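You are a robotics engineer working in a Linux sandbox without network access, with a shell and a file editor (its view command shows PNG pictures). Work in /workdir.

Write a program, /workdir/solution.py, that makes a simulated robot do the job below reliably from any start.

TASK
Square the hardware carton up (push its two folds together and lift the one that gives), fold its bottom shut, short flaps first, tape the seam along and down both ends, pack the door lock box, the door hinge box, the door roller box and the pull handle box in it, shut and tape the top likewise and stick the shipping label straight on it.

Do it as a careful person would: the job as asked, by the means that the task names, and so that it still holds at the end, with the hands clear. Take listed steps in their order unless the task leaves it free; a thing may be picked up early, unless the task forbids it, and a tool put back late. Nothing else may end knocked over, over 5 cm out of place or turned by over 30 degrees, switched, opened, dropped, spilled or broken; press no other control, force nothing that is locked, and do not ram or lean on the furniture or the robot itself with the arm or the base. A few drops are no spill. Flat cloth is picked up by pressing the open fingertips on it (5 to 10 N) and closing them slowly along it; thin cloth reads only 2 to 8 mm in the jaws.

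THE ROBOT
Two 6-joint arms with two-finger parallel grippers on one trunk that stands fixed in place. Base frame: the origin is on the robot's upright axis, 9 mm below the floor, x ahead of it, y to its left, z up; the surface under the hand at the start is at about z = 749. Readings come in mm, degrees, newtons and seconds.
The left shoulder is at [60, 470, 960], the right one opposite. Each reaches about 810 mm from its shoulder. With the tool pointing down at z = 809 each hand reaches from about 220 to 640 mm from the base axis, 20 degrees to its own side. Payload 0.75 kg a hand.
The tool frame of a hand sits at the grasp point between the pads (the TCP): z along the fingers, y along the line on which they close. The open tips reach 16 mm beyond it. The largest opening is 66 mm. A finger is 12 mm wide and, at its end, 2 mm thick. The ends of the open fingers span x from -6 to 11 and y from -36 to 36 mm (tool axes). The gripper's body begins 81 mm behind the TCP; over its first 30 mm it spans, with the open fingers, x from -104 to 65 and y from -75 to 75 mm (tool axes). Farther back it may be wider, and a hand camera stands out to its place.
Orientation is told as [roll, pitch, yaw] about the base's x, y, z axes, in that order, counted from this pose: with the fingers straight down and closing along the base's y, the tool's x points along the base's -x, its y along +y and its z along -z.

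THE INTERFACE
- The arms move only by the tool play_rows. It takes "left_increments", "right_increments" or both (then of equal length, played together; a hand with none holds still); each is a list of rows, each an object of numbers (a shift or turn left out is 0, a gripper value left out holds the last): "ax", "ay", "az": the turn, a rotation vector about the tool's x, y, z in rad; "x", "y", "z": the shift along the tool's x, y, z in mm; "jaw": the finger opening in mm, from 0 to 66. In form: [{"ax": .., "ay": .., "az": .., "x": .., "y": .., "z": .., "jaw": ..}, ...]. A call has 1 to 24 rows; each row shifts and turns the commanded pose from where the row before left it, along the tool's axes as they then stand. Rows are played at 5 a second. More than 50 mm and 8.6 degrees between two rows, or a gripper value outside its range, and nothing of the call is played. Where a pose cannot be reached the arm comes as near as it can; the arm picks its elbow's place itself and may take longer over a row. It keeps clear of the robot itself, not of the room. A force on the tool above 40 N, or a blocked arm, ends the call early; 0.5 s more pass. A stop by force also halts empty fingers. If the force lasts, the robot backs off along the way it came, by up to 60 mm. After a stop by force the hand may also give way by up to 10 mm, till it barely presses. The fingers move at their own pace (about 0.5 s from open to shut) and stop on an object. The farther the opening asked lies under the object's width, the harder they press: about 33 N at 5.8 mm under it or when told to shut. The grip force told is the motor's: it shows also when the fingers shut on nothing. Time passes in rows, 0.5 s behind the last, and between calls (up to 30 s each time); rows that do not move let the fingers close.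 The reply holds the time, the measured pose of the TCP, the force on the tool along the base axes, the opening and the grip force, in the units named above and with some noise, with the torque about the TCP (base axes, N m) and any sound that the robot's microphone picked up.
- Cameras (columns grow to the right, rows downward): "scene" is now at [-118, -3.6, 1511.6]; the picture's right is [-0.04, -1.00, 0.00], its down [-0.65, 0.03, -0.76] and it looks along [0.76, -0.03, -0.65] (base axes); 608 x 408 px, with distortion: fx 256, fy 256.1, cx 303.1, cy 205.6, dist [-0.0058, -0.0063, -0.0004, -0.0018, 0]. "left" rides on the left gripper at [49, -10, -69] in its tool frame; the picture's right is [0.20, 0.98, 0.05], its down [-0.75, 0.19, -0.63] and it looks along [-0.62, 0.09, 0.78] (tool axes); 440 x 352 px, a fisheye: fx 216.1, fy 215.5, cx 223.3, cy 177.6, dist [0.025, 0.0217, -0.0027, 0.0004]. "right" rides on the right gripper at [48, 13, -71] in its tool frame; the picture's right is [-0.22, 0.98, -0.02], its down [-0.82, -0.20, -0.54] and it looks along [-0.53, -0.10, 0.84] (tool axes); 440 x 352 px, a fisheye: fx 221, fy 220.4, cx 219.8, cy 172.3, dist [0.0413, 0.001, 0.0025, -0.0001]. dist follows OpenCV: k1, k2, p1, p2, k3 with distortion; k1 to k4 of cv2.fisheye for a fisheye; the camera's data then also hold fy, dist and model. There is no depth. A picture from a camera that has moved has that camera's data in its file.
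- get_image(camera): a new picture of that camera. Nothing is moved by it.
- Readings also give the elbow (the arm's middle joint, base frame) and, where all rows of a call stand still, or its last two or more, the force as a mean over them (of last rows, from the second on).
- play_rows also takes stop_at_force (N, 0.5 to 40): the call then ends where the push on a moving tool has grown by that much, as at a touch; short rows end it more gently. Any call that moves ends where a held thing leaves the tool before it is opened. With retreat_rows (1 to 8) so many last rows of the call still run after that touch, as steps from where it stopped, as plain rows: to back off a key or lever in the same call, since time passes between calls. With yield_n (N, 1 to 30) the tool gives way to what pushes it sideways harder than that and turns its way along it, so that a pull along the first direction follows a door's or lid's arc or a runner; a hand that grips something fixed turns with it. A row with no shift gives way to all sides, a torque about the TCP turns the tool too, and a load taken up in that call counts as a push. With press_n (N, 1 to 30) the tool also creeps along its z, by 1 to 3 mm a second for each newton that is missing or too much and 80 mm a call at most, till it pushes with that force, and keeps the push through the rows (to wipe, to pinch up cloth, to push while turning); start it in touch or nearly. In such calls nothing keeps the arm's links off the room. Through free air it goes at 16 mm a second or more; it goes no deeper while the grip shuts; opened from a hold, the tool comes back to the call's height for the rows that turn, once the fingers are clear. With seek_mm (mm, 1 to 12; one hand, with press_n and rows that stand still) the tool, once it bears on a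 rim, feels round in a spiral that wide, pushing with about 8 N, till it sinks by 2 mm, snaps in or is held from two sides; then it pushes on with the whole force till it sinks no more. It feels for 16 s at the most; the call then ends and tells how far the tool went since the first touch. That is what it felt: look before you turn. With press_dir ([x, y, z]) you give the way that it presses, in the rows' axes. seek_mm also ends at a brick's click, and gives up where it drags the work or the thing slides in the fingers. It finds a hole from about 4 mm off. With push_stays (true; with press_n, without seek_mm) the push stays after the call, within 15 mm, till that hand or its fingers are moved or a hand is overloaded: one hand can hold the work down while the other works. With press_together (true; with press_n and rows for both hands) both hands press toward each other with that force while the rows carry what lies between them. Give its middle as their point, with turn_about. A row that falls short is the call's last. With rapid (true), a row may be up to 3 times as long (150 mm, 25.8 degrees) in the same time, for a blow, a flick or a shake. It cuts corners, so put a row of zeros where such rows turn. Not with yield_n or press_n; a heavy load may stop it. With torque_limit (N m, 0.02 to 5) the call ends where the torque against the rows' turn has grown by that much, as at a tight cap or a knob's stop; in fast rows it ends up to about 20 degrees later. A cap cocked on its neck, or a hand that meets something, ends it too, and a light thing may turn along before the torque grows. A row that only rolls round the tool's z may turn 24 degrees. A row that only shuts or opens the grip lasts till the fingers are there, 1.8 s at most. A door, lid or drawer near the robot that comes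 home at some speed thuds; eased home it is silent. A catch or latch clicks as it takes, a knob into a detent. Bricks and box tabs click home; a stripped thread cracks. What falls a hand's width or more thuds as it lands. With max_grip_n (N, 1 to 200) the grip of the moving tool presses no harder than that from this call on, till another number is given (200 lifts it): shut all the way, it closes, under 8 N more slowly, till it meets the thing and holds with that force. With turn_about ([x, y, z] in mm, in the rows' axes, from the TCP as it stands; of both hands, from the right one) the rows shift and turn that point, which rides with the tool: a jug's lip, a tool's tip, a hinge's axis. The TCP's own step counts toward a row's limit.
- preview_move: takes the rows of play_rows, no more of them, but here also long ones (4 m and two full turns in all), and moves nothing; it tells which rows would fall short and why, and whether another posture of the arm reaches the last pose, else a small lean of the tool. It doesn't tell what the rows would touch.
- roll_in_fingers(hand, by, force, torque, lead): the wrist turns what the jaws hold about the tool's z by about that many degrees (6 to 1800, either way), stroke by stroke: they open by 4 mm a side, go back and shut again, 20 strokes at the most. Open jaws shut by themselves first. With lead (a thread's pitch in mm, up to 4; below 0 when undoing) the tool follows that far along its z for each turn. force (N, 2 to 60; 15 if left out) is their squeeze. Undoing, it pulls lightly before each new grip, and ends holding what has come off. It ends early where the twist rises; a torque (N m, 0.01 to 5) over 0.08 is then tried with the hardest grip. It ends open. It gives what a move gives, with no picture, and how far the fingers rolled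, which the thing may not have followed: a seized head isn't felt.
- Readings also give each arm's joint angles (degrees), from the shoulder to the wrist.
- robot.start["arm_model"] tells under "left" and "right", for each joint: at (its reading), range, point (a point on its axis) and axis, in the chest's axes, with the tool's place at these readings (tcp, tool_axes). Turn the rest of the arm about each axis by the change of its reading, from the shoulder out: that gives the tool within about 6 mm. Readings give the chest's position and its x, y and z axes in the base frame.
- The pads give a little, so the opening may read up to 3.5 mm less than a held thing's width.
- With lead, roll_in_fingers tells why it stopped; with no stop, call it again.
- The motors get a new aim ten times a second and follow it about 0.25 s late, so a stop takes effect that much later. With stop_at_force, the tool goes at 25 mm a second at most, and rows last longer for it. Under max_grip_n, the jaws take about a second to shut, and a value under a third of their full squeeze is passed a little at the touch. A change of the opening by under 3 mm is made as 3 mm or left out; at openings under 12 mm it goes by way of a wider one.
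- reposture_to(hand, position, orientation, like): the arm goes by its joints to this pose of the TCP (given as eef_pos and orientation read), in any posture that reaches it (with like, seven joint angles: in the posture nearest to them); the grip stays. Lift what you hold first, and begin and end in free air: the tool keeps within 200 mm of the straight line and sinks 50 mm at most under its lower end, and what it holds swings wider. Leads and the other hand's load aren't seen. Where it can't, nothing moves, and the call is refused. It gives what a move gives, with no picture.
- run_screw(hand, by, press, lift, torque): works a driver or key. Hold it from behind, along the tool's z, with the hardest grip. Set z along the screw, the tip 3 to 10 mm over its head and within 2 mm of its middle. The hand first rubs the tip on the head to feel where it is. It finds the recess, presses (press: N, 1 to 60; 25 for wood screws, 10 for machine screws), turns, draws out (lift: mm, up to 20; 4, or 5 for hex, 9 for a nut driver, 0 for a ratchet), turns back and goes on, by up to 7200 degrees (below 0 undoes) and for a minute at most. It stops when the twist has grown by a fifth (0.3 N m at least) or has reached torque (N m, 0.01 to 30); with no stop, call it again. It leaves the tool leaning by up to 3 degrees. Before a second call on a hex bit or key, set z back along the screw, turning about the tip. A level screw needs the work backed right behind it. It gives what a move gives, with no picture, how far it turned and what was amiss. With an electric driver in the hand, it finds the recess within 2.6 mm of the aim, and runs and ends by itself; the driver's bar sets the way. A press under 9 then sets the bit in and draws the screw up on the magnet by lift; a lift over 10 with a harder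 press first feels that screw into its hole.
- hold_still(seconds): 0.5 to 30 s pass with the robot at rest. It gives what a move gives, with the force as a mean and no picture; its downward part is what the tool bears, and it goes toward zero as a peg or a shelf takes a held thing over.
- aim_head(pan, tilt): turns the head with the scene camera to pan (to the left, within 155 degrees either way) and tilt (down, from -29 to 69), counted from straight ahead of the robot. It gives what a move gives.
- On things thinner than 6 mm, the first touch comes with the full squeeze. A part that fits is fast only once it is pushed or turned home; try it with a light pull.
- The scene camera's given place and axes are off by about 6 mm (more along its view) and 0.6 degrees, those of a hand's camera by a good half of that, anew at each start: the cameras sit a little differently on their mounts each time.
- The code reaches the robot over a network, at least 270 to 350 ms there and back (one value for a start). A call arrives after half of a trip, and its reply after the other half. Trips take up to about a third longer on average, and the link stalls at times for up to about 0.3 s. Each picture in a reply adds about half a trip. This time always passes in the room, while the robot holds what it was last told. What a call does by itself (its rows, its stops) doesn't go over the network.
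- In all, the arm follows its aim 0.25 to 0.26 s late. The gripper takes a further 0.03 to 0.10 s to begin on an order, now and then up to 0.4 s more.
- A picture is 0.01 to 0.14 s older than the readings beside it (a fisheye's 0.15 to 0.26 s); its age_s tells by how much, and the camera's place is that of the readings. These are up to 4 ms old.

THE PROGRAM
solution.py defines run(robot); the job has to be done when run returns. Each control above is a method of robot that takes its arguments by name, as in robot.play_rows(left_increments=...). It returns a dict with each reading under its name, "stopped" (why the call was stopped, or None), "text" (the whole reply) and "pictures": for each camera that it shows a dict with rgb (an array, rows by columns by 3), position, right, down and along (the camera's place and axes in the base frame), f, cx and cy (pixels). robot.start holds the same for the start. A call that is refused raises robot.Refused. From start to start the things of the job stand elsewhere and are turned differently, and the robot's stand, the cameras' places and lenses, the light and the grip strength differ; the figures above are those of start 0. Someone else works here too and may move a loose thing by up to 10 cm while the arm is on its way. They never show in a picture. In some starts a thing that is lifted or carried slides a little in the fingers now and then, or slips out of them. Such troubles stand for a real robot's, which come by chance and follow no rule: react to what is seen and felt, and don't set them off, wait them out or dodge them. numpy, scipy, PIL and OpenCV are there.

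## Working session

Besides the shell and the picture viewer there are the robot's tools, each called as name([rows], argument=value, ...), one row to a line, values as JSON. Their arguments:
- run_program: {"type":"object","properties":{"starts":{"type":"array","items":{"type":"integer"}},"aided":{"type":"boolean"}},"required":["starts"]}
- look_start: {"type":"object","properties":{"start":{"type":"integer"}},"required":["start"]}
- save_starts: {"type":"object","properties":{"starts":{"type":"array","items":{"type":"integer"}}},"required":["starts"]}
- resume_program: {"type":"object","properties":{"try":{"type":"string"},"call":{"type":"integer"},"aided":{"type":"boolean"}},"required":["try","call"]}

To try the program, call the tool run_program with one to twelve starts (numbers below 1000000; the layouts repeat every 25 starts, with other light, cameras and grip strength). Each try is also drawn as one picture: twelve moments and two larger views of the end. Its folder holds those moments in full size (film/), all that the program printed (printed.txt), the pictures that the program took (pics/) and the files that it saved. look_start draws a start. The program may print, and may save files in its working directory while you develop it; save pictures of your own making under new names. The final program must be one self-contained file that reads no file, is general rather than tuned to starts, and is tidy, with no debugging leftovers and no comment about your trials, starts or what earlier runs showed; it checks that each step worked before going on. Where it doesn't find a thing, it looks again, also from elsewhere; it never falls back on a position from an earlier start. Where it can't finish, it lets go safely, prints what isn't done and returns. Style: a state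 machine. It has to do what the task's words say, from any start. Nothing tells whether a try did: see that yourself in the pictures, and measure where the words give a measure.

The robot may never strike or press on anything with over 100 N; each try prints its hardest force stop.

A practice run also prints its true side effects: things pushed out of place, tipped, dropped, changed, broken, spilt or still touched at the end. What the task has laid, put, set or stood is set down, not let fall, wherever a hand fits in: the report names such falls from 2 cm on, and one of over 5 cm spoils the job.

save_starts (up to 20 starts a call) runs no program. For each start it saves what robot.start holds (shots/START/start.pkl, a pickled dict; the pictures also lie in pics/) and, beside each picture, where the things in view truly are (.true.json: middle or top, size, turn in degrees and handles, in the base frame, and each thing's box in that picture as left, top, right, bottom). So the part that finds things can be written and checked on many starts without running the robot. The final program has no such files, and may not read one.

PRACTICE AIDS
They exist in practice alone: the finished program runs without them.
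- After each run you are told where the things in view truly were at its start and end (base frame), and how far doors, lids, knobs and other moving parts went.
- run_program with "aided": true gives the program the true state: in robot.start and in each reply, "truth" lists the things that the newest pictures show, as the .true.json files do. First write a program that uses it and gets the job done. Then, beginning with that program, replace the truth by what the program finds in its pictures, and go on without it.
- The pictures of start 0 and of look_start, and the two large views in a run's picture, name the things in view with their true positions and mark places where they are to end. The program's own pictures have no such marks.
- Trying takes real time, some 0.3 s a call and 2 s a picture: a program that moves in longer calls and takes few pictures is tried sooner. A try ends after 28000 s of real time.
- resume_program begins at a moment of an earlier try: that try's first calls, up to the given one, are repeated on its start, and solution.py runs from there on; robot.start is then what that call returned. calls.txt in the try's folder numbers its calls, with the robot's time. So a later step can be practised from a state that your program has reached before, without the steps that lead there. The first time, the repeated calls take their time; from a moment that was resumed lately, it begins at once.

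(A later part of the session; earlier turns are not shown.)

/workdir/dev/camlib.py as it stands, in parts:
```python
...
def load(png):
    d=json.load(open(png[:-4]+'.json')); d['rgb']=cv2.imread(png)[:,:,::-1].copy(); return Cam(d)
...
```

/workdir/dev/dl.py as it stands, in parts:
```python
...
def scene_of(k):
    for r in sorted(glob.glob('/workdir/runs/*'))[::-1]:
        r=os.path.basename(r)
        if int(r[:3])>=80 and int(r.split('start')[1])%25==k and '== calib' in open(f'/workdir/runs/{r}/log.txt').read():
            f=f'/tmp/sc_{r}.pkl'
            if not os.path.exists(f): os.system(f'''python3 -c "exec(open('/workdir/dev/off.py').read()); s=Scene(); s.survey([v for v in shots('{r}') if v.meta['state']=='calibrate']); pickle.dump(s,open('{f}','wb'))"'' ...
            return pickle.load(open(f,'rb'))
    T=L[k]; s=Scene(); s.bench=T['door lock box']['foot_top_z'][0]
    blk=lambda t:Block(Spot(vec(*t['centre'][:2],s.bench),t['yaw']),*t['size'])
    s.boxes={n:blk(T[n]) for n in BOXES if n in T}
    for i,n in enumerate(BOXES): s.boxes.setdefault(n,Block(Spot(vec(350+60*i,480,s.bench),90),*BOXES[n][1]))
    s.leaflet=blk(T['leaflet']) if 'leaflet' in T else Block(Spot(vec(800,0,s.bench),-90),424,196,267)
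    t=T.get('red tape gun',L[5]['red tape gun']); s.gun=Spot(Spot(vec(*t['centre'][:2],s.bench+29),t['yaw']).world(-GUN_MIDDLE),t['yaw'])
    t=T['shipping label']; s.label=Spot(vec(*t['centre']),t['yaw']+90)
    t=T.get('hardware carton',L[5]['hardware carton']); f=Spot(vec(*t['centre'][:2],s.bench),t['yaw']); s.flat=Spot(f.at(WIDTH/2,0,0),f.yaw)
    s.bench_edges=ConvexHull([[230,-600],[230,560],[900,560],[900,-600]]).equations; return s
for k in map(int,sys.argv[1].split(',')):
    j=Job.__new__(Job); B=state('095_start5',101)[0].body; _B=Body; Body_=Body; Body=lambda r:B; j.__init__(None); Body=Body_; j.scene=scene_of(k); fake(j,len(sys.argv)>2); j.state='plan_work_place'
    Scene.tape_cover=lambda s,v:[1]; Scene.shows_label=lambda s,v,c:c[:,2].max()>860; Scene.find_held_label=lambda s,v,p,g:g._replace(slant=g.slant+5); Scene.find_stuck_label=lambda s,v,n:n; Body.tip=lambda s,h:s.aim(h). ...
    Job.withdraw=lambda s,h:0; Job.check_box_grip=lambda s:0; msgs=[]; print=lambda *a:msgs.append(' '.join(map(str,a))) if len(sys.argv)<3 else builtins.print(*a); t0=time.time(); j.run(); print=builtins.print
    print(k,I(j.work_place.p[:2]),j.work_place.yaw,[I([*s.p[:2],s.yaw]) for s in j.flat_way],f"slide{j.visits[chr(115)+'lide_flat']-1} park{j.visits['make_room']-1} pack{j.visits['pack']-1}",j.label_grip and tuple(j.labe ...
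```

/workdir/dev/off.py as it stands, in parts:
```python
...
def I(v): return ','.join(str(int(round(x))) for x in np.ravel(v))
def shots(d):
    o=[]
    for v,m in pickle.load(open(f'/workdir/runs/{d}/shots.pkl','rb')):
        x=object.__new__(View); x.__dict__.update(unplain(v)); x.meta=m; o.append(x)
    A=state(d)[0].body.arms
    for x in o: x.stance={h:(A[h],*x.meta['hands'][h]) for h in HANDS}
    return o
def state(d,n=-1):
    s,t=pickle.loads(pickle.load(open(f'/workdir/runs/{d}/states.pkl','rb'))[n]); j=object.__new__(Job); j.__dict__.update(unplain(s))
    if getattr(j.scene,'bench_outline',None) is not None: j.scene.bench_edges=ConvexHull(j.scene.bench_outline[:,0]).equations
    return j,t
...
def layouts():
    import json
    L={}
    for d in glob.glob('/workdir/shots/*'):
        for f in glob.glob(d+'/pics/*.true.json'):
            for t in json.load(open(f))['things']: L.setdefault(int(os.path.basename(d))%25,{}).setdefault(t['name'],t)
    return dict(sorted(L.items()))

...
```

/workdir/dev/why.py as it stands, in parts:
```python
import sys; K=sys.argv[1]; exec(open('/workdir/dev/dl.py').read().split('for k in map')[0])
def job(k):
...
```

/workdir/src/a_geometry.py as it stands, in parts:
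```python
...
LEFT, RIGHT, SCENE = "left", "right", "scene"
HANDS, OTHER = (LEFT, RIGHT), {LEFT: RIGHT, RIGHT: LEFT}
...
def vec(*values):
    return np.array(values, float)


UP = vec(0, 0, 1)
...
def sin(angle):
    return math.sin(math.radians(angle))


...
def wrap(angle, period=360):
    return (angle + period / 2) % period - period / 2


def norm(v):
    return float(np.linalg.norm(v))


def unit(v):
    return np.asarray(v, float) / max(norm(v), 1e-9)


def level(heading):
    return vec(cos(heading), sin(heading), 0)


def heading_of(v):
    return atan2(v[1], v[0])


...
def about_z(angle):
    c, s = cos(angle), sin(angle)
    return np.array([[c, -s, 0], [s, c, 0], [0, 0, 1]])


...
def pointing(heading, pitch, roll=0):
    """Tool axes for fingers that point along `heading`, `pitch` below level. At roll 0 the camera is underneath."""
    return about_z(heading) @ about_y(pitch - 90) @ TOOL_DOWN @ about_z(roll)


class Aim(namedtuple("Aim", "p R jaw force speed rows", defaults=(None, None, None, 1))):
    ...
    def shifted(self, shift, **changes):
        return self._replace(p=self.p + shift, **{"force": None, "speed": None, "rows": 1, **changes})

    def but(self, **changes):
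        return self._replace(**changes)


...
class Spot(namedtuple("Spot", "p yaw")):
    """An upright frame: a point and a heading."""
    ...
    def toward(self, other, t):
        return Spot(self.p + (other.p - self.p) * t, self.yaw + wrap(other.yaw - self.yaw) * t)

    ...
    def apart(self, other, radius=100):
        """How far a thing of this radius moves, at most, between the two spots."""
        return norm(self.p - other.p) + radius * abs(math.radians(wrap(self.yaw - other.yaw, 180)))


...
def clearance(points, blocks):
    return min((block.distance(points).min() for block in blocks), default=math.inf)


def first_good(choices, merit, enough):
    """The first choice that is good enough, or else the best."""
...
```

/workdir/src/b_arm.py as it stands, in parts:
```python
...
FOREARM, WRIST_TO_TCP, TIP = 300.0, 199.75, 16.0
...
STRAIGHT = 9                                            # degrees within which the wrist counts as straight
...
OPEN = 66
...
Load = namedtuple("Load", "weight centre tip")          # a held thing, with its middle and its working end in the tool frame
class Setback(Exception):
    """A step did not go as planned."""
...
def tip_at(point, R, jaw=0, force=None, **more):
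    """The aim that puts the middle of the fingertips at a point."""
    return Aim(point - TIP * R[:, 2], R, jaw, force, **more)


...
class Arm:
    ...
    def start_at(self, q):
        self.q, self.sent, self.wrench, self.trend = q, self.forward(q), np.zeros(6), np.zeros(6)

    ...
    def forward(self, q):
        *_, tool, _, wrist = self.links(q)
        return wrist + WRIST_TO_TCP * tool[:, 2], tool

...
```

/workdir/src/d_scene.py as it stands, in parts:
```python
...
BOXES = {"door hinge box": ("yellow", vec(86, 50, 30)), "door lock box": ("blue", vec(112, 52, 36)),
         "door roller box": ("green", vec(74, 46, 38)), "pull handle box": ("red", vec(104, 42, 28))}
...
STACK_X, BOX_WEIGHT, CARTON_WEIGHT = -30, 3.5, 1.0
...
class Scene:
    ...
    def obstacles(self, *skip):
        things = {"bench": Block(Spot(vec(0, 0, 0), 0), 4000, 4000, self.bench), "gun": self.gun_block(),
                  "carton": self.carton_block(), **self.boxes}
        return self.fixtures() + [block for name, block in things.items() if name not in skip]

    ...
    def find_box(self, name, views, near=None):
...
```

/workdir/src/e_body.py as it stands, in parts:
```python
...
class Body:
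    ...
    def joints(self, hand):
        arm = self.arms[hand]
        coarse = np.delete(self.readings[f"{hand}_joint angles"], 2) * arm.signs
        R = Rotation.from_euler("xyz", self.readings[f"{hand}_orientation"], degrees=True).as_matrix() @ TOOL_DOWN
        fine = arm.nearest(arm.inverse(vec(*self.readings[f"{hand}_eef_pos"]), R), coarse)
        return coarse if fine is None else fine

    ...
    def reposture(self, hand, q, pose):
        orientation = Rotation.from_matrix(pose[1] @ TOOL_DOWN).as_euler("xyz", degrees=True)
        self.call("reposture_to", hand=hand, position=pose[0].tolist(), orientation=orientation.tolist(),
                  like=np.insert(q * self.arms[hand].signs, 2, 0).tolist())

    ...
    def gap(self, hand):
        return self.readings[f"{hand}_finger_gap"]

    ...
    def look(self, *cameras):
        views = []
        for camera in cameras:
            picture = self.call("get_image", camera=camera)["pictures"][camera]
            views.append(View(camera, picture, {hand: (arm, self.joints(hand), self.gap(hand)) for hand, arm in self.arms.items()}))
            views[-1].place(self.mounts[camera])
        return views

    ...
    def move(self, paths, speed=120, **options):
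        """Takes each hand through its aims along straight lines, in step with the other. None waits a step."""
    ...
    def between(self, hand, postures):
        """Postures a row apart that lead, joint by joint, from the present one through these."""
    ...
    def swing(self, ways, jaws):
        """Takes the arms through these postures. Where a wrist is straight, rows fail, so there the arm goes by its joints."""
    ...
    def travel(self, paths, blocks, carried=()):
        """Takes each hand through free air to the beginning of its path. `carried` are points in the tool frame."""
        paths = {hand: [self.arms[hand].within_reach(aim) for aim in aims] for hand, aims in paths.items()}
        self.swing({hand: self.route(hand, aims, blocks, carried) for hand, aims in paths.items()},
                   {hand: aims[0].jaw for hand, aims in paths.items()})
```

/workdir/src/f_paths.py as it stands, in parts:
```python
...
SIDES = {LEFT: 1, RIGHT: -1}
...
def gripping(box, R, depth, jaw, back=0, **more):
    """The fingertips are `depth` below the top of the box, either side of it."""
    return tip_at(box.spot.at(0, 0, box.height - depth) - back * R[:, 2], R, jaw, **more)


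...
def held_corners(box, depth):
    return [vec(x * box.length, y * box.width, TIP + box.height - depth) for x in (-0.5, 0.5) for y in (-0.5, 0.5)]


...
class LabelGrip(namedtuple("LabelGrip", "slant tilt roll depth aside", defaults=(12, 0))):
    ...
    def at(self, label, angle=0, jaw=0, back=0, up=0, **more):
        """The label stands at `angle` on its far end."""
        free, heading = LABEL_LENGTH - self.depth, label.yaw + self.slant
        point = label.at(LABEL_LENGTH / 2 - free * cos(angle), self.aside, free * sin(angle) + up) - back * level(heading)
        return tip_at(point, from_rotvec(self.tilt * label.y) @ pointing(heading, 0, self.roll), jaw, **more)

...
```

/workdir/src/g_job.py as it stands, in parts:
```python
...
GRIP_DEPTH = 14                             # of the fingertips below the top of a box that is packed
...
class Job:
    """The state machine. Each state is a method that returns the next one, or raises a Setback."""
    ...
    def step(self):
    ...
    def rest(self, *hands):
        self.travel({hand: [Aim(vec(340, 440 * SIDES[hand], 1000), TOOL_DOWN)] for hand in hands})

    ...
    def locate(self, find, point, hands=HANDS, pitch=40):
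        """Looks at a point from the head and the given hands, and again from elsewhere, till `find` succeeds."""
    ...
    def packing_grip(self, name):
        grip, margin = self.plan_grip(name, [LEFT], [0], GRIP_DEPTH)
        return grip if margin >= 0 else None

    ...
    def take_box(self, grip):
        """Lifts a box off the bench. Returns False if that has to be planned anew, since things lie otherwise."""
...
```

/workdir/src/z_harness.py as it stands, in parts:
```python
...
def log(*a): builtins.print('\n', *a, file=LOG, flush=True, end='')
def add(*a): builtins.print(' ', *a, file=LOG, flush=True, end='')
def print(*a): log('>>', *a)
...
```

```bash
cd /workdir && cat > ov <<'E'
#!/bin/bash
for r in "$@"; do for d in runs/$r*; do echo "-- $(basename $d): $(grep -h '^ *>> \|== end' $d/log.txt | cut -c1-150 | uniq -c | sed 's/^ *1  *//; s/>> //; s/Setback in //' | tr '\n' '|')"; done; done
E
chmod +x ov; ./ov 121; ./rg 121_start57 49 75 250; ./rg 121_start59 75 125 250 | tail -25; ./rg 121_start63 88 125 250 | tail -25
```

```text
-- 121_start52: fold_short_flaps: stopped in row 24 (right hand): the held thing left the tool; the commanded pose is now the measured one|pack: the door hinge box is not between the fingers|The label is 0.2 degrees off the seam's line.|The job is done.|== end t=1108 cpu=57 mb=302|
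-- 121_start57:       5  make_room: the left hand cannot work at [753. 236. 854.]|Not done: square up the carton; shut and tape the bottom; pack the boxes; shut and tape the top; stick on the label|== end t=107 cpu=19 mb=282|
-- 121_start59:       5  make_room: reposture_to was refused: it found no way there; nothing moved|finish: reposture_to was refused: it found no way there; nothing moved|Not done: square up the carton; shut and tape the bottom; pack the boxes; shut and tape the top; stick on the label|== end t=216 cpu=35 mb=292|
-- 121_start63: make_room: stopped in row 3 (left hand): the held thing left the tool; the commanded pose is now the measured one|make_room: the door hinge box is not between the fingers|      3  make_room: the left hand cannot work at [694.  92. 847.]|Not done: square up the carton; shut and tape the bottom; pack the boxes; shut and tape the top; stick on the label|== end t=206 cpu=22 mb=293|
-- 121_start64: The label is 0.5 degrees off the seam's line.|The job is done.|== end t=940 cpu=46 mb=277|
-- 121_start69: fold_short_flaps: stopped in row 24 (right hand): the held thing left the tool; the commanded pose is now the measured one|The label is 0.2 degrees off the seam's line.|The job is done.|== end t=945 cpu=47 mb=283|
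--- 121_start57
== plan_work_place @49 t=58
== plan_squaring @49 t=58
== make_room @49 t=58
#50 |l 665,249,833 f-14,6,2 [lock 751,236,769 y177 t0] [lock 758,236,769 y177 t0] (sl27) {box -2,-2 -1°}
== make_room @52 t=81
#53 |l 666,249,835 f-13,4,-1
#54 |l 650,254,866 e0,0,-4 f16,-6,-2
#55 |l 639,259,944 e1,0,-3
#56 |l 596,274,989 f14,-5,2
== make_room @58 t=90
#59 |l 593,275,986
#60 |l 580,279,1021 e1,-1,-3
#61 |l 567,284,1100 f-12,5,-7
#62 |l 523,300,1127 e1,-1,-3 f13,-3,6
== make_room @64 t=98
== make_room @66 t=100
== make_room @68 t=102
== finish @70 t=104
#71 |l 342,439,984 |r 340,-439,982
>> Not done: square up the carton; shut and tape the bottom; pack the boxes; shut and tape the top; stick on the label
== end t=107 cpu=19 mb=282
== make_room @91 t=165
#92 |l 619,303,1338 e-3,-1,7 g47.4 [roller 615,303,1337 y89 t94]
#94 |l 619,300,1339 g47.4
#95 |l 616,302,1376 e-3,-1,7 f-9,4,-8 g47.4 [roller 612,302,1375 y91 t95]
#96 |l 587,309,1423 e-3,0,7 g47.4 [roller 584,310,1422 y92 t95]
#97 |l 567,314,1452 e-4,-3,7 g47.4 [roller 564,315,1451 y91 t95]
== make_room @99 t=175
#100 |l 636,343,1414 e-4,-1,6 g47.4 [roller 634,343,1412 y144 t104]
#102 |l 636,342,1414 g47.4
#103 |l 632,342,1452 e-5,-1,8 f-9,6,-8 g47.4 [roller 629,343,1451 y146 t106]
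#104 |l 603,347,1494 e-4,1,7 f-11,6,-13 g47.4 [roller 601,348,1493 y147 t106]
#105 |l 588,351,1522 e-3,-2,5 g47.4 [roller 585,353,1520 y153 t112]
== finish @107 t=186
#108 |l 620,363,1495 e-4,-1,5 g47.4 [roller 618,364,1494 y169 t114]
#110 |l 619,361,1496 g47.4
#111 |l 614,365,1534 e-6,1,8 dq9 g47.4 [roller 613,365,1533 y169 t128]
#112 |l 587,366,1569 e-6,0,6 g47.4 [roller 585,367,1567 y171 t128]
== finish @114 t=200
#115 |l 587,366,1570 e-6,0,6 f-6,11,-4 g47.4 [roller 681,341,1436 y-165 t119]
#117 |l 542,494,826 e2,-1,4 g47.4 [roller 541,494,829 y-46 t2]
#118 |l 542,495,767 e2,0,4 g47.4 [roller 542,495,771 y-45 t2]
#119 |l 541,494,821 [roller 539,495,753 y-46 t0] (sl33) {box 0,2 0°}
#122 |l 341,441,985 |r 339,-441,982
>> Not done: square up the carton; shut and tape the bottom; pack the boxes; shut and tape the top; stick on the label
== end t=216 cpu=35 mb=292
--- 121_start63
#88 |l 638,90,908 e4,-3,21 f16,-12,-2
#89 |l 604,112,955 e3,-3,18 f14,-11,0
== make_room @91 t=165
#92 |l 542,155,962 (sl41) {box 1,1 0°}
#95 |l 642,109,823 e1,0,4 f-11,6,2 (sl43) {box 1,1 1°}
#98 |l 681,81,781 e5,-7,18 [hinge 706,84,764 y-82 t0]
#99 |l 659,98,832 e3,-2,6 f18,-11,-4
#100 |l 660,99,832
#101 |l 662,97,867 e3,-1,6
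#102 |l 647,107,938 e3,0,2
#103 |l 614,127,987 e5,-2,5 f15,-11,2
== make_room @105 t=187
#106 |l 550,164,961 e1,-2,-3 f14,-10,2 (sl45) {box 2,0 1°}
#109 |l 551,164,960 f-10,7,-2
#110 |l 539,171,995 e0,0,-4
#111 |l 530,176,1077 f-13,9,-7
#112 |l 489,201,1108 f12,-9,8
== make_room @114 t=199
== make_room @116 t=201
== finish @118 t=204
#119 |l 342,441,988 e2,1,4 |r 341,-441,983 C 444,-48,756 y-99 w2
>> Not done: square up the carton; shut and tape the bottom; pack the boxes; shut and tape the top; stick on the label
== end t=206 cpu=22 mb=293
```

```bash
cd /workdir && ./rg 121_start59 49 84 200; cat > /tmp/a.py <<'E'
exec(open('/workdir/dev/off.py').read())
S=pickle.load(open('/workdir/runs/121_start59/states.pkl','rb')); print(list(S))
for n in list(S)[3:9]:
    j,t=state('121_start59',n); print(n,j.body.arms[LEFT].q, j.box_grip and (j.box_grip.R[2]))
for k,T in layouts().items():
    o=[]
    for n in BOXES:
        if n in T:
            c=vec(*T[n]['centre']); d=c-(60,470,c[2]); r=norm(d)
            if r>640: o.append(f"{n.split()[1]} {I(c[:2])} r{r:.0f} a{abs(wrap(T[n]['yaw']-heading_of(d),180)):.0f}")
    print(k,o,end='; ')
E
python3 /tmp/a.py
```

```text
--- 121_start59
== plan_work_place @49 t=61
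== plan_squaring @49 t=61
== make_room @49 t=61
#50 |l 379,250,818 (sl27) {box -1,0 1°}
#53 |l 376,250,746 e-2,1,-2 g51.9
#54 |l 379,248,819 g51.9 [hinge 381,248,820 y-155 t0]
#55 |l 468,380,821 g51.9 [hinge 469,377,822 y97 t0]
#56 |l 472,390,820 g51.9 [hinge 472,387,822 y89 t0]
#57 |l 470,390,761 g51.9 [hinge 471,388,763 y89 t0]
#58 |l 471,390,817 [hinge 468,388,749 y89 t0] (sl29) {box 0,0 -0°}
== make_room @60 t=114
#61 |l 526,139,896 e-1,0,-3
#63 |l 249,123,820 (sl31) {box -1,-1 0°}
#66 |l 248,122,750 e-3,2,-2 g47.4
#67 |l 251,119,822 g47.4 [roller 252,118,825 y101 t0]
#68 |l 557,132,914 e1,-1,6 g47.4 [roller 554,131,917 y56 t52]
#70 |l 558,130,916 g47.4
#71 |l 558,130,946 e1,-2,2 g47.4 [roller 555,128,949 y56 t52]
#72 |l 537,142,1015 e1,-1,3 g47.4 [roller 533,141,1017 y56 t52]
#73 |l 508,162,1062 e1,-3,4 g47.4 [roller 504,161,1064 y55 t53]
== make_room @75 t=144
#76 |l 582,191,1090 e0,-1,6 g47.4 [roller 578,190,1091 y53 t67]
#78 |l 583,189,1095 e1,-2,5 g47.4 [roller 579,188,1096 y53 t67]
#79 |l 582,187,1125 e0,-3,5 g47.4 [roller 578,187,1126 y53 t68]
#80 |l 557,200,1187 e1,-2,6 g47.4 [roller 553,199,1188 y54 t68]
#81 |l 530,215,1223 e0,-3,7 g47.4 [roller 527,215,1224 y54 t68]
== make_room @83 t=154
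#84 |l 606,252,1231 e-1,-2,7 g47.4 [roller 602,251,1231 y63 t82]
[0, 49, 60, 75, 83, 91, 99, 107, 114, -1]
75 [ -38.9    3.8   99.5 -155.   -25.1   76.5] [ 0.  0. -1.]
83 [ -32.4   -4.3   88.1 -160.9  -28.6  106.1] [ 0.  0. -1.]
91 [ -26.1   -3.4   72.1 -160.6  -29.1  128.3] [ 0.  0. -1.]
99 [ -21.3    2.5   53.  -159.7  -30.3  145.2] [ 0.  0. -1.]
107 [ -16.2   11.    38.  -157.6  -20.4  158.7] [ 0.  0. -1.]
114 [ -13.3   19.8   26.  -152.3   -6.7  158.8] [ 0.  0. -1.]
0 []; 1 ['lock 670,123 r702 a28']; 2 ['hinge 625,70 r692 a29']; 3 []; 4 ['hinge 648,151 r669 a16']; 5 ['lock 633,101 r682 a48']; 6 []; 7 ['lock 693,240 r673 a17']; 8 []; 9 []; 10 ['hinge 592,95 r651 a30']; 11 []; 12 []; 13 ['hinge 646,86 r701 a55']; 14 []; 15 ['hinge 650,-86 r811 a61']; 16 []; 17 []; 18 ['roller 588,69 r663 a73']; 19 []; 
```

```bash
cd /workdir && grep -c reposture runs/121*/calls.txt; python3 - <<'E'
import re
for r in ('52','64','69'):
    rep=[int(l.split()[0]) for l in open(f'/workdir/runs/121_start{r}/calls.txt') if 'reposture' in l]
    st=[(int(m[2]),m[1]) for m in re.finditer(r'== (\w+) @(\d+)',open(f'/workdir/runs/121_start{r}/log.txt').read())]
    print(r,[max(s for s in st if s[0]<n)[1] for n in rep])
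E
cat > dev/x.py <<'E'
def extra(job):
    b = job.body; a = b.arms[LEFT]; q0 = a.q.copy(); log(q0)
    for d in ((0,0,0,0,10,0),(0,0,0,20,0,0),(0,0,0,0,36,0),(0,0,0,0,50,0),(0,0,0,30,36,0),(0,0,0,60,36,-30),(5,5,-5,60,36,-30),(0,0,0,60,50,-30),(0,0,0,100,50,-60),(0,0,0,180,50,-180),(0,0,0,155,90,-100)):
        q = q0 + d
        try:
            b.reposture(LEFT, q, a.forward(q)); log(d, 'ok', I(b.joints(LEFT) - q), b.readings['time_s'], b.gap(LEFT))
        except Setback as e: log(d, 'no', str(e)[26:], f"tilt{math.degrees(math.acos(-a.forward(q)[1][2,2])):.0f}"); continue
        try: b.reposture(LEFT, q0, a.forward(q0)); add('back', I(b.joints(LEFT) - q0))
        except Setback as e: add('not back')
E
./mk resume=121_start59:75 extra=x away
```

```text
runs/121_start52/calls.txt:22
runs/121_start57/calls.txt:16
runs/121_start59/calls.txt:20
runs/121_start63/calls.txt:16
runs/121_start64/calls.txt:14
runs/121_start69/calls.txt:20
52 ['calibrate', 'calibrate', 'calibrate', 'calibrate', 'calibrate', 'calibrate', 'fold_short_flaps', 'fold_short_flaps', 'check_tape', 'check_tape', 'turn_over', 'turn_over', 'turn_over', 'spread_flaps', 'pack', 'pack', 'check_tape', 'check_tape', 'take_label', 'take_label', 'aim_label', 'smooth_label']
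64 ['calibrate', 'calibrate', 'calibrate', 'calibrate', 'calibrate', 'calibrate', 'check_tape', 'turn_over', 'turn_over', 'spread_flaps', 'check_tape', 'take_label', 'aim_label', 'smooth_label']
69 ['calibrate', 'calibrate', 'calibrate', 'calibrate', 'calibrate', 'calibrate', 'stand_up', 'true_up', 'check_tape', 'turn_over', 'turn_over', 'spread_flaps', 'pack', 'pack', 'check_tape', 'take_label', 'take_label', 'aim_label', 'aim_label', 'smooth_label']
```

resume_program(try="121_start59", call=75)

```text
start 59: the program ran to its end; ended at 164 s after 16 calls; force stops 0; side effects: hp rollers is still touched; picture: runs/122_start59/film.png
truly, at the start (base frame, mm): hardware carton middle [482.0, 33.0, 735.0], turned -101.0 degrees; door lock box middle [600.0, 368.0, 752.0], turned -75.0 degrees; hardware carton inside top [438.0, 41.0, 811.0], turned -101.0 degrees; door hinge box middle [379.0, 249.0, 749.0], turned -155.0 degrees; door roller box middle [252.0, 121.0, 753.0], turned 102.0 degrees; pull handle box middle [374.0, 407.0, 748.0], turned -94.0 degrees; shipping label middle [374.0, -277.0, 808.0], turned -106.0 degrees; hardware carton back bottom flap middle [365.0, -97.0, 744.0], turned to 0.0 degrees (shut 90.0, open 0.0); hardware carton back wall middle [452.0, -114.0, 744.0], turned to 178.0 degrees (shut 90.0, open 0.0); hardware carton front bottom flap middle [394.0, 50.0, 735.0], turned to 0.0 degrees (shut 90.0, open 0.0); hardware carton left bottom flap middle [404.0, 79.0, 741.0], turned to 0.0 degrees (shut 90.0, open 0.0); hardware carton left wall middle [487.0, 62.0, 741.0], turned to 2.0 degrees (shut 90.0, open 0.0); label feeder middle [399.0, -284.0, 770.0], turned -106.0 degrees; hardware carton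 back top flap middle [539.0, -132.0, 744.0], turned to 0.0 degrees (shut 90.0, open 0.0); hardware carton front top flap middle [569.0, 15.0, 735.0], turned to 0.0 degrees (shut 90.0, open 0.0); hardware carton left top flap middle [571.0, 46.0, 741.0], turned to 0.0 degrees (shut 90.0, open 0.0)
truly, at the end (base frame, mm): hardware carton middle [482.0, 33.0, 735.0], turned -101.0 degrees; door lock box middle [600.0, 368.0, 752.0], turned -75.0 degrees; hardware carton inside top [438.0, 41.0, 811.0], turned -101.0 degrees; door hinge box middle [468.0, 388.0, 749.0], turned 89.0 degrees; door roller box middle [504.0, 166.0, 1037.0], turned 56.0 degrees; pull handle box middle [374.0, 407.0, 748.0], turned -94.0 degrees; shipping label middle [374.0, -277.0, 808.0], turned -106.0 degrees; hardware carton left wall middle [487.0, 62.0, 741.0], turned to 2.0 degrees (shut 90.0, open 0.0); hardware carton left bottom flap middle [404.0, 79.0, 741.0], turned to 0.0 degrees (shut 90.0, open 0.0); hardware carton left top flap middle [571.0, 46.0, 741.0], turned to 0.0 degrees (shut 90.0, open 0.0); hardware carton front bottom flap middle [394.0, 50.0, 735.0], turned to 0.0 degrees (shut 90.0, open 0.0); hardware carton front top flap middle [569.0, 15.0, 735.0], turned to 0.0 degrees (shut 90.0, open 0.0); red tape gun middle [416.0, -464.0, 762.0], turned 9.0 degrees; hardware carton back wall middle [452.0, -114.0, 744.0], turned to 178.0 degrees (shut 90.0, open 0.0); hardware carton back bottom flap middle [365.0, -97.0, 744.0], turned to 0.0 degrees (shut 90.0, open 0.0); label feeder middle [399.0, -284.0, 770.0], turned -106.0 degrees
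truly, parts that move: hardware carton back bottom flap turns from 90 (shut) to 0 (open) degrees: 0 at the start, 0 to 0 on the way, 0 at the end; hardware carton back wall turns from 90 (shut) to 0 (open) degrees: 178 at the start, 178 to 178 on the way, 178 at the end; hardware carton front bottom flap turns from 90 (shut) to 0 (open) degrees: 0 at the start, 0 to 0 on the way, 0 at the end; hardware carton left bottom flap turns from 90 (shut) to 0 (open) degrees: 0 at the start, 0 to 0 on the way, 0 at the end; hardware carton left wall turns from 90 (shut) to 0 (open) degrees: 2 at the start, 2 to 2 on the way, 2 at the end; hardware carton back top flap turns from 90 (shut) to 0 (open) degrees: 0 at the start, 0 to 0 on the way, 0 at the end; hardware carton front top flap turns from 90 (shut) to 0 (open) degrees: 0 at the start, 0 to 0 on the way, 0 at the end; hardware carton left top flap turns from 90 (shut) to 0 (open) degrees: 0 at the start, 0 to 0 on the way, 0 at the end
```

```bash
cd /workdir && cat runs/122*/log.txt | cut -c1-200
```

```text
 [ -38.9    3.8   99.5 -155.   -25.1   76.5]
 (0, 0, 0, 0, 10, 0) ok 0,2,0,1,0,-1 147.2 47.4  back 0,2,1,0,0,0
 (0, 0, 0, 20, 0, 0) ok 0,2,1,-1,0,0 149.9 47.4  back 0,2,1,0,0,0
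 (0, 0, 0, 0, 36, 0) ok 0,2,1,1,-1,-1 153.0 47.4  back 0,2,1,0,0,0
 (0, 0, 0, 0, 50, 0) ok 0,2,1,0,-1,0 156.8 47.4  back 0,2,1,0,0,0
 (0, 0, 0, 30, 36, 0) no it found no way there; nothing moved tilt83
 (0, 0, 0, 60, 36, -30) no it found no way there; nothing moved tilt78
 (5, 5, -5, 60, 36, -30) no it found no way there; nothing moved tilt78
 (0, 0, 0, 60, 50, -30) no it found no way there; nothing moved tilt80
 (0, 0, 0, 100, 50, -60) no it found no way there; nothing moved tilt64
 (0, 0, 0, 180, 50, -180) no it found no way there; nothing moved tilt55
 (0, 0, 0, 155, 90, -100) no it found no way there; nothing moved tilt12
 == end t=159 cpu=0 mb=87
```

```bash
cd /workdir && cat > dev/x.py <<'E'
def extra(job):
    b = job.body; a = b.arms[LEFT]
    def trial(*ds):
        q0 = a.q.copy(); log('from', q0)
        for d in ds:
            q = q0 + d
            try:
                t=b.readings['time_s']; b.reposture(LEFT, q, a.forward(q)); log(d, 'ok', f"{b.readings['time_s']-t:.1f}", abs(b.joints(LEFT)-q).max()<5)
            except Setback as e: log(d, 'no'); continue
            try: b.reposture(LEFT, q0, a.forward(q0))
            except Setback as e: add('not back'); a.start_at(q); return
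    trial((0,0,0,30,36,0),(0,0,0,0,36,0),(0,0,0,30,0,0),(0,0,0,60,0,0),(0,0,0,10,36,0),(0,0,0,20,36,0),(0,0,0,0,36,30),(0,0,0,0,36,-60),(10,0,0,0,36,0),(0,0,0,0,0,60),(0,0,0,60,0,-60))
    for q3, q5 in ((-125, 76), (-95, 40), (-50, 0)):
        q = a.q.copy(); q[3:] = q3, -10, q5
        b.swing({LEFT: b.between(LEFT, [q])}, {LEFT: None})
        trial((0,0,0,0,20,0), (0,0,0,10,20,-10), (0,0,0,30,20,-30))
E
./mk resume=121_start59:75 extra=x away
```

```text
(no output)
```

resume_program(try="121_start59", call=75)

```text
start 59: the program ran to its end; ended at 177 s after 23 calls; force stops 0; side effects: hp rollers is still touched; picture: runs/123_start59/film.png
truly, at the start (base frame, mm): hardware carton middle [482.0, 33.0, 735.0], turned -101.0 degrees; door lock box middle [600.0, 368.0, 752.0], turned -75.0 degrees; hardware carton inside top [438.0, 41.0, 811.0], turned -101.0 degrees; door hinge box middle [379.0, 249.0, 749.0], turned -155.0 degrees; door roller box middle [252.0, 121.0, 753.0], turned 102.0 degrees; pull handle box middle [374.0, 407.0, 748.0], turned -94.0 degrees; shipping label middle [374.0, -277.0, 808.0], turned -106.0 degrees; hardware carton back bottom flap middle [365.0, -97.0, 744.0], turned to 0.0 degrees (shut 90.0, open 0.0); hardware carton back wall middle [452.0, -114.0, 744.0], turned to 178.0 degrees (shut 90.0, open 0.0); hardware carton front bottom flap middle [394.0, 50.0, 735.0], turned to 0.0 degrees (shut 90.0, open 0.0); hardware carton left bottom flap middle [404.0, 79.0, 741.0], turned to 0.0 degrees (shut 90.0, open 0.0); hardware carton left wall middle [487.0, 62.0, 741.0], turned to 2.0 degrees (shut 90.0, open 0.0); label feeder middle [399.0, -284.0, 770.0], turned -106.0 degrees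; hardware carton back top flap middle [539.0, -132.0, 744.0], turned to 0.0 degrees (shut 90.0, open 0.0); hardware carton front top flap middle [569.0, 15.0, 735.0], turned to 0.0 degrees (shut 90.0, open 0.0); hardware carton left top flap middle [571.0, 46.0, 741.0], turned to 0.0 degrees (shut 90.0, open 0.0)
truly, at the end (base frame, mm): hardware carton middle [482.0, 33.0, 735.0], turned -101.0 degrees; door lock box middle [600.0, 368.0, 752.0], turned -75.0 degrees; hardware carton inside top [438.0, 41.0, 811.0], turned -101.0 degrees; door hinge box middle [468.0, 388.0, 749.0], turned 89.0 degrees; door roller box middle [534.0, 134.0, 1147.0], turned 53.0 degrees; pull handle box middle [374.0, 407.0, 748.0], turned -94.0 degrees; shipping label middle [374.0, -277.0, 808.0], turned -106.0 degrees; red tape gun middle [416.0, -464.0, 762.0], turned 9.0 degrees; hardware carton left wall middle [487.0, 62.0, 741.0], turned to 2.0 degrees (shut 90.0, open 0.0); hardware carton left top flap middle [571.0, 46.0, 741.0], turned to 0.0 degrees (shut 90.0, open 0.0); label feeder middle [399.0, -284.0, 770.0], turned -106.0 degrees; hardware carton left bottom flap middle [404.0, 79.0, 741.0], turned to 0.0 degrees (shut 90.0, open 0.0); hardware carton front top flap middle [569.0, 15.0, 735.0], turned to 0.0 degrees (shut 90.0, open 0.0)
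truly, parts that move: hardware carton back bottom flap turns from 90 (shut) to 0 (open) degrees: 0 at the start, 0 to 0 on the way, 0 at the end; hardware carton back wall turns from 90 (shut) to 0 (open) degrees: 178 at the start, 178 to 178 on the way, 178 at the end; hardware carton front bottom flap turns from 90 (shut) to 0 (open) degrees: 0 at the start, 0 to 0 on the way, 0 at the end; hardware carton left bottom flap turns from 90 (shut) to 0 (open) degrees: 0 at the start, 0 to 0 on the way, 0 at the end; hardware carton left wall turns from 90 (shut) to 0 (open) degrees: 2 at the start, 2 to 2 on the way, 2 at the end; hardware carton back top flap turns from 90 (shut) to 0 (open) degrees: 0 at the start, 0 to 0 on the way, 0 at the end; hardware carton front top flap turns from 90 (shut) to 0 (open) degrees: 0 at the start, 0 to 0 on the way, 0 at the end; hardware carton left top flap turns from 90 (shut) to 0 (open) degrees: 0 at the start, 0 to 0 on the way, 0 at the end
```

```bash
cd /workdir && cat runs/123*/log.txt | cut -c1-200
```

```text
 from [ -38.9    3.8   99.5 -155.   -25.1   76.5]
 (0, 0, 0, 30, 36, 0) ok 1.5 True  not back
 #78 |l 501,86,1154 e1,-1,-6 g47.4
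 from [ -38.9    3.8   99.5 -125.   -10.    76. ]
 (0, 0, 0, 0, 20, 0) ok 1.4 True
 (0, 0, 0, 10, 20, -10) ok 1.4 True
 (0, 0, 0, 30, 20, -30) no
 #85 |l 539,146,1126 e2,-1,-5 g47.4
 from [-38.9   3.8  99.5 -95.  -10.   40. ]
 (0, 0, 0, 0, 20, 0) ok 1.5 True
 (0, 0, 0, 10, 20, -10) ok 1.5 True
 (0, 0, 0, 30, 20, -30) no
 #91 |l 540,137,1149 e2,1,-10 g47.4
 from [-38.9   3.8  99.5 -50.  -10.    0. ]
 (0, 0, 0, 0, 20, 0) ok 1.4 True
 (0, 0, 0, 10, 20, -10) ok 1.4 True
 (0, 0, 0, 30, 20, -30) ok 1.7 True
 == end t=174 cpu=0 mb=87
```

```bash
cd /workdir && ./ed b <<'E'
        return q[4] * np.sign(self.q[4]) > STRAIGHT
=>
        return min(q[4] * np.sign(self.q[4]), abs(self.q[4])) >= STRAIGHT
E
./ed e <<'E'
        """Postures a row apart that lead, joint by joint, from the present one through these."""
=>
        """Postures a row apart that lead, joint by joint, from the present one through these. The wrist passes straight in one step."""
====
abs(b - a).max() / 12, 0.5)) + 1)[1:])
        return way
=>
abs(b - a).max() / 12, 0.5)) + 1)[1:])
        for q in way[:-1]:
            q[4] = math.copysign(max(abs(q[4]), STRAIGHT), q[4])
        return way
====
abs(way[0][4]) <= STRAIGHT:
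=>
abs(way[0][4]) < STRAIGHT:
E
for r in 109_start21 ; do ./rg $r 49 75 170; done; ./rg 121_start63 79 87 200; grep -l "" runs/1*_start15/log.txt runs/09*_start15/log.txt runs/*_start40/log.txt
```

```text
--- 109_start21
== plan_work_place @49 t=60
== plan_squaring @49 t=60
== make_room @49 t=60
#50 |l 621,267,826 e-1,0,4 f-17,7,0 (sl27) {box -1,0 -1°}
#53 |l 632,262,755 e2,-1,2 f-12,5,2 g53.7
#54 |l 623,265,817 e-2,-1,-6 f21,-8,-7 g53.7 [lock 622,264,816 y11 t1]
#55 |l 539,428,818 e-1,2,-5 f15,0,-7 g53.7 [lock 538,428,816 y-44 t4]
#56 |l 540,428,767 e0,3,2 g53.7 [lock 540,429,765 y-44 t5]
#57 |l 532,431,818 e-2,0,-4 [lock 538,428,754 y-44 t0] (sl29) {box 1,0 0°}
== make_room @59 t=101
#60 |l 280,238,819 (sl31) {box 0,0 -0°}
#63 |l 276,241,749 g42.5
#64 |l 279,240,821 g42.5 [handle 279,239,822 y-93 t0]
#65 |l 331,285,821 g42.5 [handle 332,285,823 y-45 t0]
#66 |l 331,285,764 g42.5 [handle 331,285,765 y-44 t1]
#67 |l 330,286,820 [handle 330,286,750 y-44 t0] (sl33) {box 0,0 0°}
== make_room @69 t=119
#70 |l 564,42,811 f-10,10,2 (sl35) {box -2,0 1°}
#73 |l 598,12,761 e3,-2,7 f-11,9,4 g54.7 [roller 599,12,757 y44 t5]
#74 |l 598,12,781 e22,-17,-36 dq12 g16.3 STOP row 4 (l) left the [roller 610,-1,755 y46 t0]
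#75 |l 604,8,798 e5,-4,17
--- 121_start63
== make_room @79 t=142
#80 |l 611,121,824 f-12,8,3
#81 |l 614,109,823 e1,-1,3 f-13,8,1 (sl39) {box 1,1 1°}
#84 |l 649,87,770 e2,-1,7 g52.7 [hinge 649,85,764 y-84 t2]
#85 |l 649,84,782 e22,-15,-43 dq11 f-16,11,3 STOP row 3 (l) left the [hinge 675,87,764 y-86 t0]
#86 |l 654,79,796 e5,-4,13
#87 |l 656,78,834 e6,-5,21grep: runs/1*_start15/log.txt: No such file or directory
grep: runs/09*_start15/log.txt: No such file or directory
grep: runs/*_start40/log.txt: No such file or directory
```

```bash
cd /workdir && ./ed f <<'E'
def sliding(flat, goal, pitch):
...
def squaring(flat, angle):
=>
def dragging(points, R, weight):
    """The shut fingers press on a thing at the first point and take it along to the others."""
    press = -7 * UP
    pull = press + 0.25 * (7 + weight) * unit(points[-1] - points[0])
    return [tip_at(points[0] + 50 * UP, R), tip_at(points[0] + 8 * UP, R), tip_at(points[0], R, force=press, rows=3),
            *(tip_at(point, R, force=pull, speed=60) for point in points),
            tip_at(points[-1], R, force=press, rows=2), tip_at(points[-1] + 50 * UP, R, rows=3)]


def sliding(flat, goal, hand, pitch):
    """One hand's part in taking the flat carton to a goal."""
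    turn, side = wrap(goal.yaw - flat.yaw), SIDES[hand]
    return dragging([flat.toward(goal, t).p + 90 * level(90 * side + turn * (t - 0.5)) + 7 * UP for t in (0, 0.5, 1)],
                    pointing(-55 * side, pitch), CARTON_WEIGHT / 2)


def squaring(flat, angle):
E
./ed g <<'E'
FREE_AIR = 1040 
=>
BEST_BOX_PLACE = vec(420, 350)          # where the left hand takes a box most easily
FREE_AIR = 1040 
====
Grip = namedtuple("Grip", "name hand R depth")
=>
Grip = namedtuple("Grip", "name R depth")
====
 + [name for name in boxes if not self.packing_grip(name)]
        if not names:
...
    def recover_box(self):
=>
 + [name for name in boxes if not self.plan_grip(name)]
        if not names:
            return "slide_flat"
        self.move_box(max(names, key=lambda name: boxes[name].spot.p[1]))
        return "make_room"

    # ---- boxes

    def plan_grip(self, name, tilts=(0,), depth=GRIP_DEPTH):
        """The left hand's grip for taking a box, as upright as reach and room allow, if there is one."""
        box, others = self.scene.boxes[name], self.scene.obstacles(name, "bench")
        outward, grips = heading_of(box.spot.p - self.body.arms[LEFT].shoulder), []
        for tilt, turn in itertools.product(tilts, (0, 180)):
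            along = pointing(outward, 90 - tilt)[:, 2]
            camera_side = unit(np.cross(level(outward + wrap(box.spot.yaw - outward, 180) + turn + 90), along))
            closing = np.cross(along, camera_side)
            if abs(closing[2]) < sin(9):
                grips.append(Grip(name, np.c_[camera_side, closing, along], depth))

        def margin(grip):
            return self.margin({LEFT: [gripping(box, grip.R, depth, box.width + 8, back) for back in (70, 0)]}, others)

        grip = first_good(grips, margin, 3)
        return grip if margin(grip) >= 0 else None

    def see_box(self, name, hand=LEFT):
        """Finds a box from where the hand is, or else by looking over the bench. Returns whether it is where it was thought."""
        scene, before = self.scene, self.scene.boxes[name].spot
        try:
            scene.find_box(name, self.body.look(SCENE, hand), before)
        except Setback:
            self.locate(lambda views: scene.find_box(name, views), vec(430, 150, scene.bench), pitch=55)
            return False
        return scene.boxes[name].spot.apart(before, 50) < 15

    def move_box(self, name):
        grip = self.plan_grip(name, (0, 8, 16, 24), 0.55 * self.scene.boxes[name].height)
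        if not grip:
            self.drag_box(name)
        elif self.take_box(grip):
            self.park_box()

    def drag_box(self, name):
        """Draws a box that cannot be gripped toward where it can, between the things round it."""
        body, box, others = self.body, self.scene.boxes[name], self.scene.obstacles(name, "bench")
        top, footprint = box.spot.at(0, 0, box.height), box.footprint()

        def cost(shift):
            gaps = np.array([[clearance(footprint + shift * t, [thing]) for thing in others] for t in np.linspace(0, 1, 4)])
            return norm((top + shift)[:2] - BEST_BOX_PLACE) + 3 * max(0, (np.minimum(gaps[0], 15) - gaps).max())

        shifts = sorted((length * level(heading) for length in (40, 70, 100) for heading in range(0, 360, 15)), key=cost)
        choices = ((shift, hand, dragging([top, top + shift], pointing(heading_of(top - body.arms[hand].shoulder), pitch), BOX_WEIGHT))
                   for shift in shifts[:20] for hand in HANDS for pitch in (70, 58, 48, 38, 30, 85))
        shift, hand, path = first_good(choices, lambda choice: self.margin({choice[1]: choice[2]}, others), 3)
        self.rest(OTHER[hand])
        self.travel({hand: path})
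        if self.see_box(name, hand):
            body.move({hand: path})
            self.scene.boxes[name] = box._replace(spot=Spot(box.spot.p + shift, box.spot.yaw))
            self.see_box(name, hand)
        self.rest(RIGHT)

    def recover_box(self):
====
        body, scene, (name, hand, R, depth) = self.body, self.scene, grip
...
    def park_box(self):
=>
        body, scene, (name, R, depth) = self.body, self.scene, grip
        box = scene.boxes[name]
        jaw = min(OPEN, box.width + 16)
        self.travel({LEFT: [gripping(box, R, depth, OPEN, 70), gripping(box, R, depth, jaw)]})
        if not self.see_box(name):
            return False
        seen = scene.boxes[name]
        R = about_z(wrap(seen.spot.yaw - box.spot.yaw, 180)) @ R
        down = gripping(seen, R, depth, jaw, speed=60)
        body.move({LEFT: [gripping(seen, R, depth, jaw, 35), down, down.but(rows=2), down.but(jaw=0, rows=6)]}, max_grip_n=22)
        self.box_grip = Grip(name, R, depth)
        body.arms[LEFT].load = Load(BOX_WEIGHT, TIP * UP, TIP * UP)
        body.move({LEFT: [down.shifted(25 * UP, jaw=0, speed=40), down.shifted(30 * UP - 40 * R[:, 2], jaw=0)]})
        self.check_box_grip()
        return True

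    def check_box_grip(self):
        name = self.box_grip.name
        if abs(self.body.gap(LEFT) - self.scene.boxes[name].width) > 8:
            raise Setback(f"the {name} is not between the fingers")

    def park_box(self):
====
        body, scene, (name, hand, R, depth) = self.body, self.scene, self.box_grip
=>
        body, scene, (name, R, depth) = self.body, self.scene, self.box_grip
====
            return norm(place.spot.p[:2] - (420, 350)) / 8
=>
            return norm(place.spot.p[:2] - BEST_BOX_PLACE) / 8
====
        if hand == RIGHT:
            places = [box._replace(spot=Spot(scene.flat.at(
...
    # ---- squaring up
=>
        place = first_good(places, lambda place: self.margin({LEFT: path(place)}, others), 3)
        aims = path(place)
        self.travel({LEFT: aims}, carried=held_corners(box, depth), skip=[name])
        body.move({LEFT: aims[:2]})
        body.arms[LEFT].load = self.box_grip = None
        scene.boxes[name] = place
        body.move({LEFT: aims[2:]})
        self.see_box(name)

    # ---- squaring up
====
(sliding(flat, stop, pitch)[hand] for pitch
=>
(sliding(flat, stop, hand, pitch) for pitch
====
        grip = self.packing_grip(name)
        if not grip:
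            if self.take_box(self.plan_grip(name, [LEFT], (8, 16, 24, 30, 36), scene.boxes[name].height * 0.55)[0]):
                self.park_box()
=>
        grip = self.plan_grip(name)
        if not grip:
            self.move_box(name)
E
python3 - <<'E'
p='/workdir/dev/dl.py'; s=open(p).read()
s=s.replace("    Job.withdraw=lambda","    j.drags=[]; Job.drag_box=lambda s,n:(a:=s.scene.boxes[n].spot.p,_drag(s,n),s.drags.append(I(a[:2])+'>'+I(s.scene.boxes[n].spot.p[:2])))\n    Job.withdraw=lambda").replace("for k in map(int,","_drag=Job.drag_box\nfor k in map(int,").replace("len(j.flips)","j.drags")
s=s.replace("and '== calib' in","and os.path.exists(f'/workdir/runs/{r}/shots.pkl') and '== calib' in")
open(p,'w').write(s)
E
./mk && (timeout 560 python3 dev/dl.py 0,1,2,3,4,5,6,7,8,9,10,11 > /tmp/d1 2>&1 & timeout 560 python3 dev/dl.py 12,13,14,15,16,17,18,19,20,21,22,23,24 > /tmp/d2 2>&1; wait; cat /tmp/d1 /tmp/d2 | cut -c1-330)
```

```text
0 344,25 -28 ['430,60,-134'] slide5 park2 pack4 (40, 46, 90) [] {} [] 31s
1 380,-20 -35 ['470,0,-110'] slide1 park2 pack4 (25, 38, 90) ['672,121>605,139'] {'square': [0, 7, 9], 'stand_up': [0, 12, 19], 'tape': [0, 10, 61]} [] 12s
2 380,-5 -32 ['480,-30,-98'] slide3 park4 pack4 (40, 46, 90) ['623,70>573,156'] {} [] 14s
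3 360,-5 -28 ['470,30,-104'] slide3 park1 pack4 (25, 38, 90) [] {'stand_up': [2, 12, 7], 'spread_flaps': [0, 12, 16]} [] 32s
4 380,-5 -35 ['450,-60,-116'] slide1 park2 pack4 (40, 38, 90) [] {'stand_up': [0, 11, 13], 'put_gun_back': [0, 6, 104]} [] 9s
5 380,-5 -32 ['450,0,-116'] slide1 park3 pack4 (25, 38, 90) ['634,96>564,167'] {'stand_up': [0, 11, 14], 'put_gun_back': [0, 9, 89]} [] 11s
6 380,-5 -35 ['450,-45,-116'] slide1 park2 pack4 (25, 46, 90) [] {'stand_up': [0, 12, 13], 'put_gun_back': [1, 9, 63]} [] 8s
7 360,-5 -28 ['470,-30,-104'] slide1 park1 pack4 (25, 38, 90) [] {'square': [0, 7, 7], 'stand_up': [2, 10, 6]} [] 6s
8 360,10 -28 ['470,15,-122'] slide1 park1 pack4 (25, 38, 90) [] {'fold_short_flaps': [1, 11, 6], 'fold_long_flaps': [1, 10, 49], 'put_gun_back': [2, 9, 129], 'pack': [0, 10, 52]} [] 26s
9 352,10 -32 ['450,30,-128'] slide1 park3 pack4 (20, 46, -90) ['250,121>300,208'] {'fold_short_flaps': [14, 11, 0], 'fold_long_flaps': [19, 11, 0], 'tape': [0, 10, 49], 'put_gun_back': [0, 7, 73], 'turn_over': [17, 10, -1], 'spread_flaps': [23, 11, -1]} ['Setback in take_label: the right hand cannot work at [ 279. -271.  871.]',
10 380,-20 -35 ['480,0,-116'] slide3 park3 pack4 (25, 46, 90) [] {'fold_short_flaps': [8, 12, 3], 'put_gun_back': [6, 9, -6], 'turn_over': [8, 12, 4], 'pack': [11, 8, 1]} [] 11s
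11 380,-20 -35 ['490,15,-92'] slide1 park2 pack4 (25, 38, 90) [] {} [] 12s
12 380,10 -35 ['470,30,-110'] slide4 park4 pack4 (40, 46, 90) ['251,338>347,364'] {'square': [0, 9, 6], 'stand_up': [0, 10, 16]} [] 36s
13 380,-20 -32 ['470,-60,-104'] slide1 park5 pack4 (25, 38, 90) ['647,87>647,187', '647,187>561,237'] {'square': [0, 6, 7], 'stand_up': [2, 11, 6], 'put_gun_back': [1, 9, 49]} [] 9s
14 380,-5 -32 ['450,0,-116'] slide1 park2 pack4 (40, 38, 90) [] {'stand_up': [0, 11, 14]} [] 13s
15 380,-5 -32 ['480,0,-98'] slide1 park5 pack4 (40, 46, -90) ['650,-86>600,1', '600,1>600,101', '600,101>550,187'] {'aim_label': [2, 10, 90]} [] 12s
16 380,10 -35 ['460,30,-122'] slide3 park3 pack4 (40, 46, 90) [] {} [] 24s
17 360,25 -32 ['460,30,-128'] slide3 park3 pack4 (40, 46, -90) [] {'turn_over': [17, 11, 4], 'spread_flaps': [23, 11, 4], 'lay_label': [34, 8, 2]} [] 31s
18 380,-20 -35 ['470,0,-116'] slide1 park3 pack4 (25, 46, -90) ['588,69>538,156'] {'fold_short_flaps': [9, 12, 2], 'turn_over': [8, 12, 3]} [] 15s
19 370,10 -32 ['480,-45,-110'] slide1 park2 pack4 (25, 38, 90) [] {} [] 10s
20 360,-5 -28 ['430,75,-134'] slide3 park2 pack4 (40, 46, 90) [] {'fold_short_flaps': [10, 11, -2], 'spread_flaps': [0, 11, 16]} [] 25s
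21 380,10 -35 ['480,0,-104'] slide1 park4 pack4 (25, 38, 90) ['596,14>546,101'] {} [] 11s
22 370,10 -32 ['470,30,-110'] slide3 park6 pack4 (40, 46, 90) ['599,30>599,130', '599,130>528,201'] {'square': [0, 9, 8], 'stand_up': [0, 11, 19]} [] 26s
23 360,-5 -28 ['460,15,-116'] slide3 park2 pack4 (25, 38, 90) ['644,143>644,243'] {} [] 14s
24 380,-20 -35 ['470,-45,-116'] slide3 park3 pack4 (25, 38, 90) [] {} [] 12s
```

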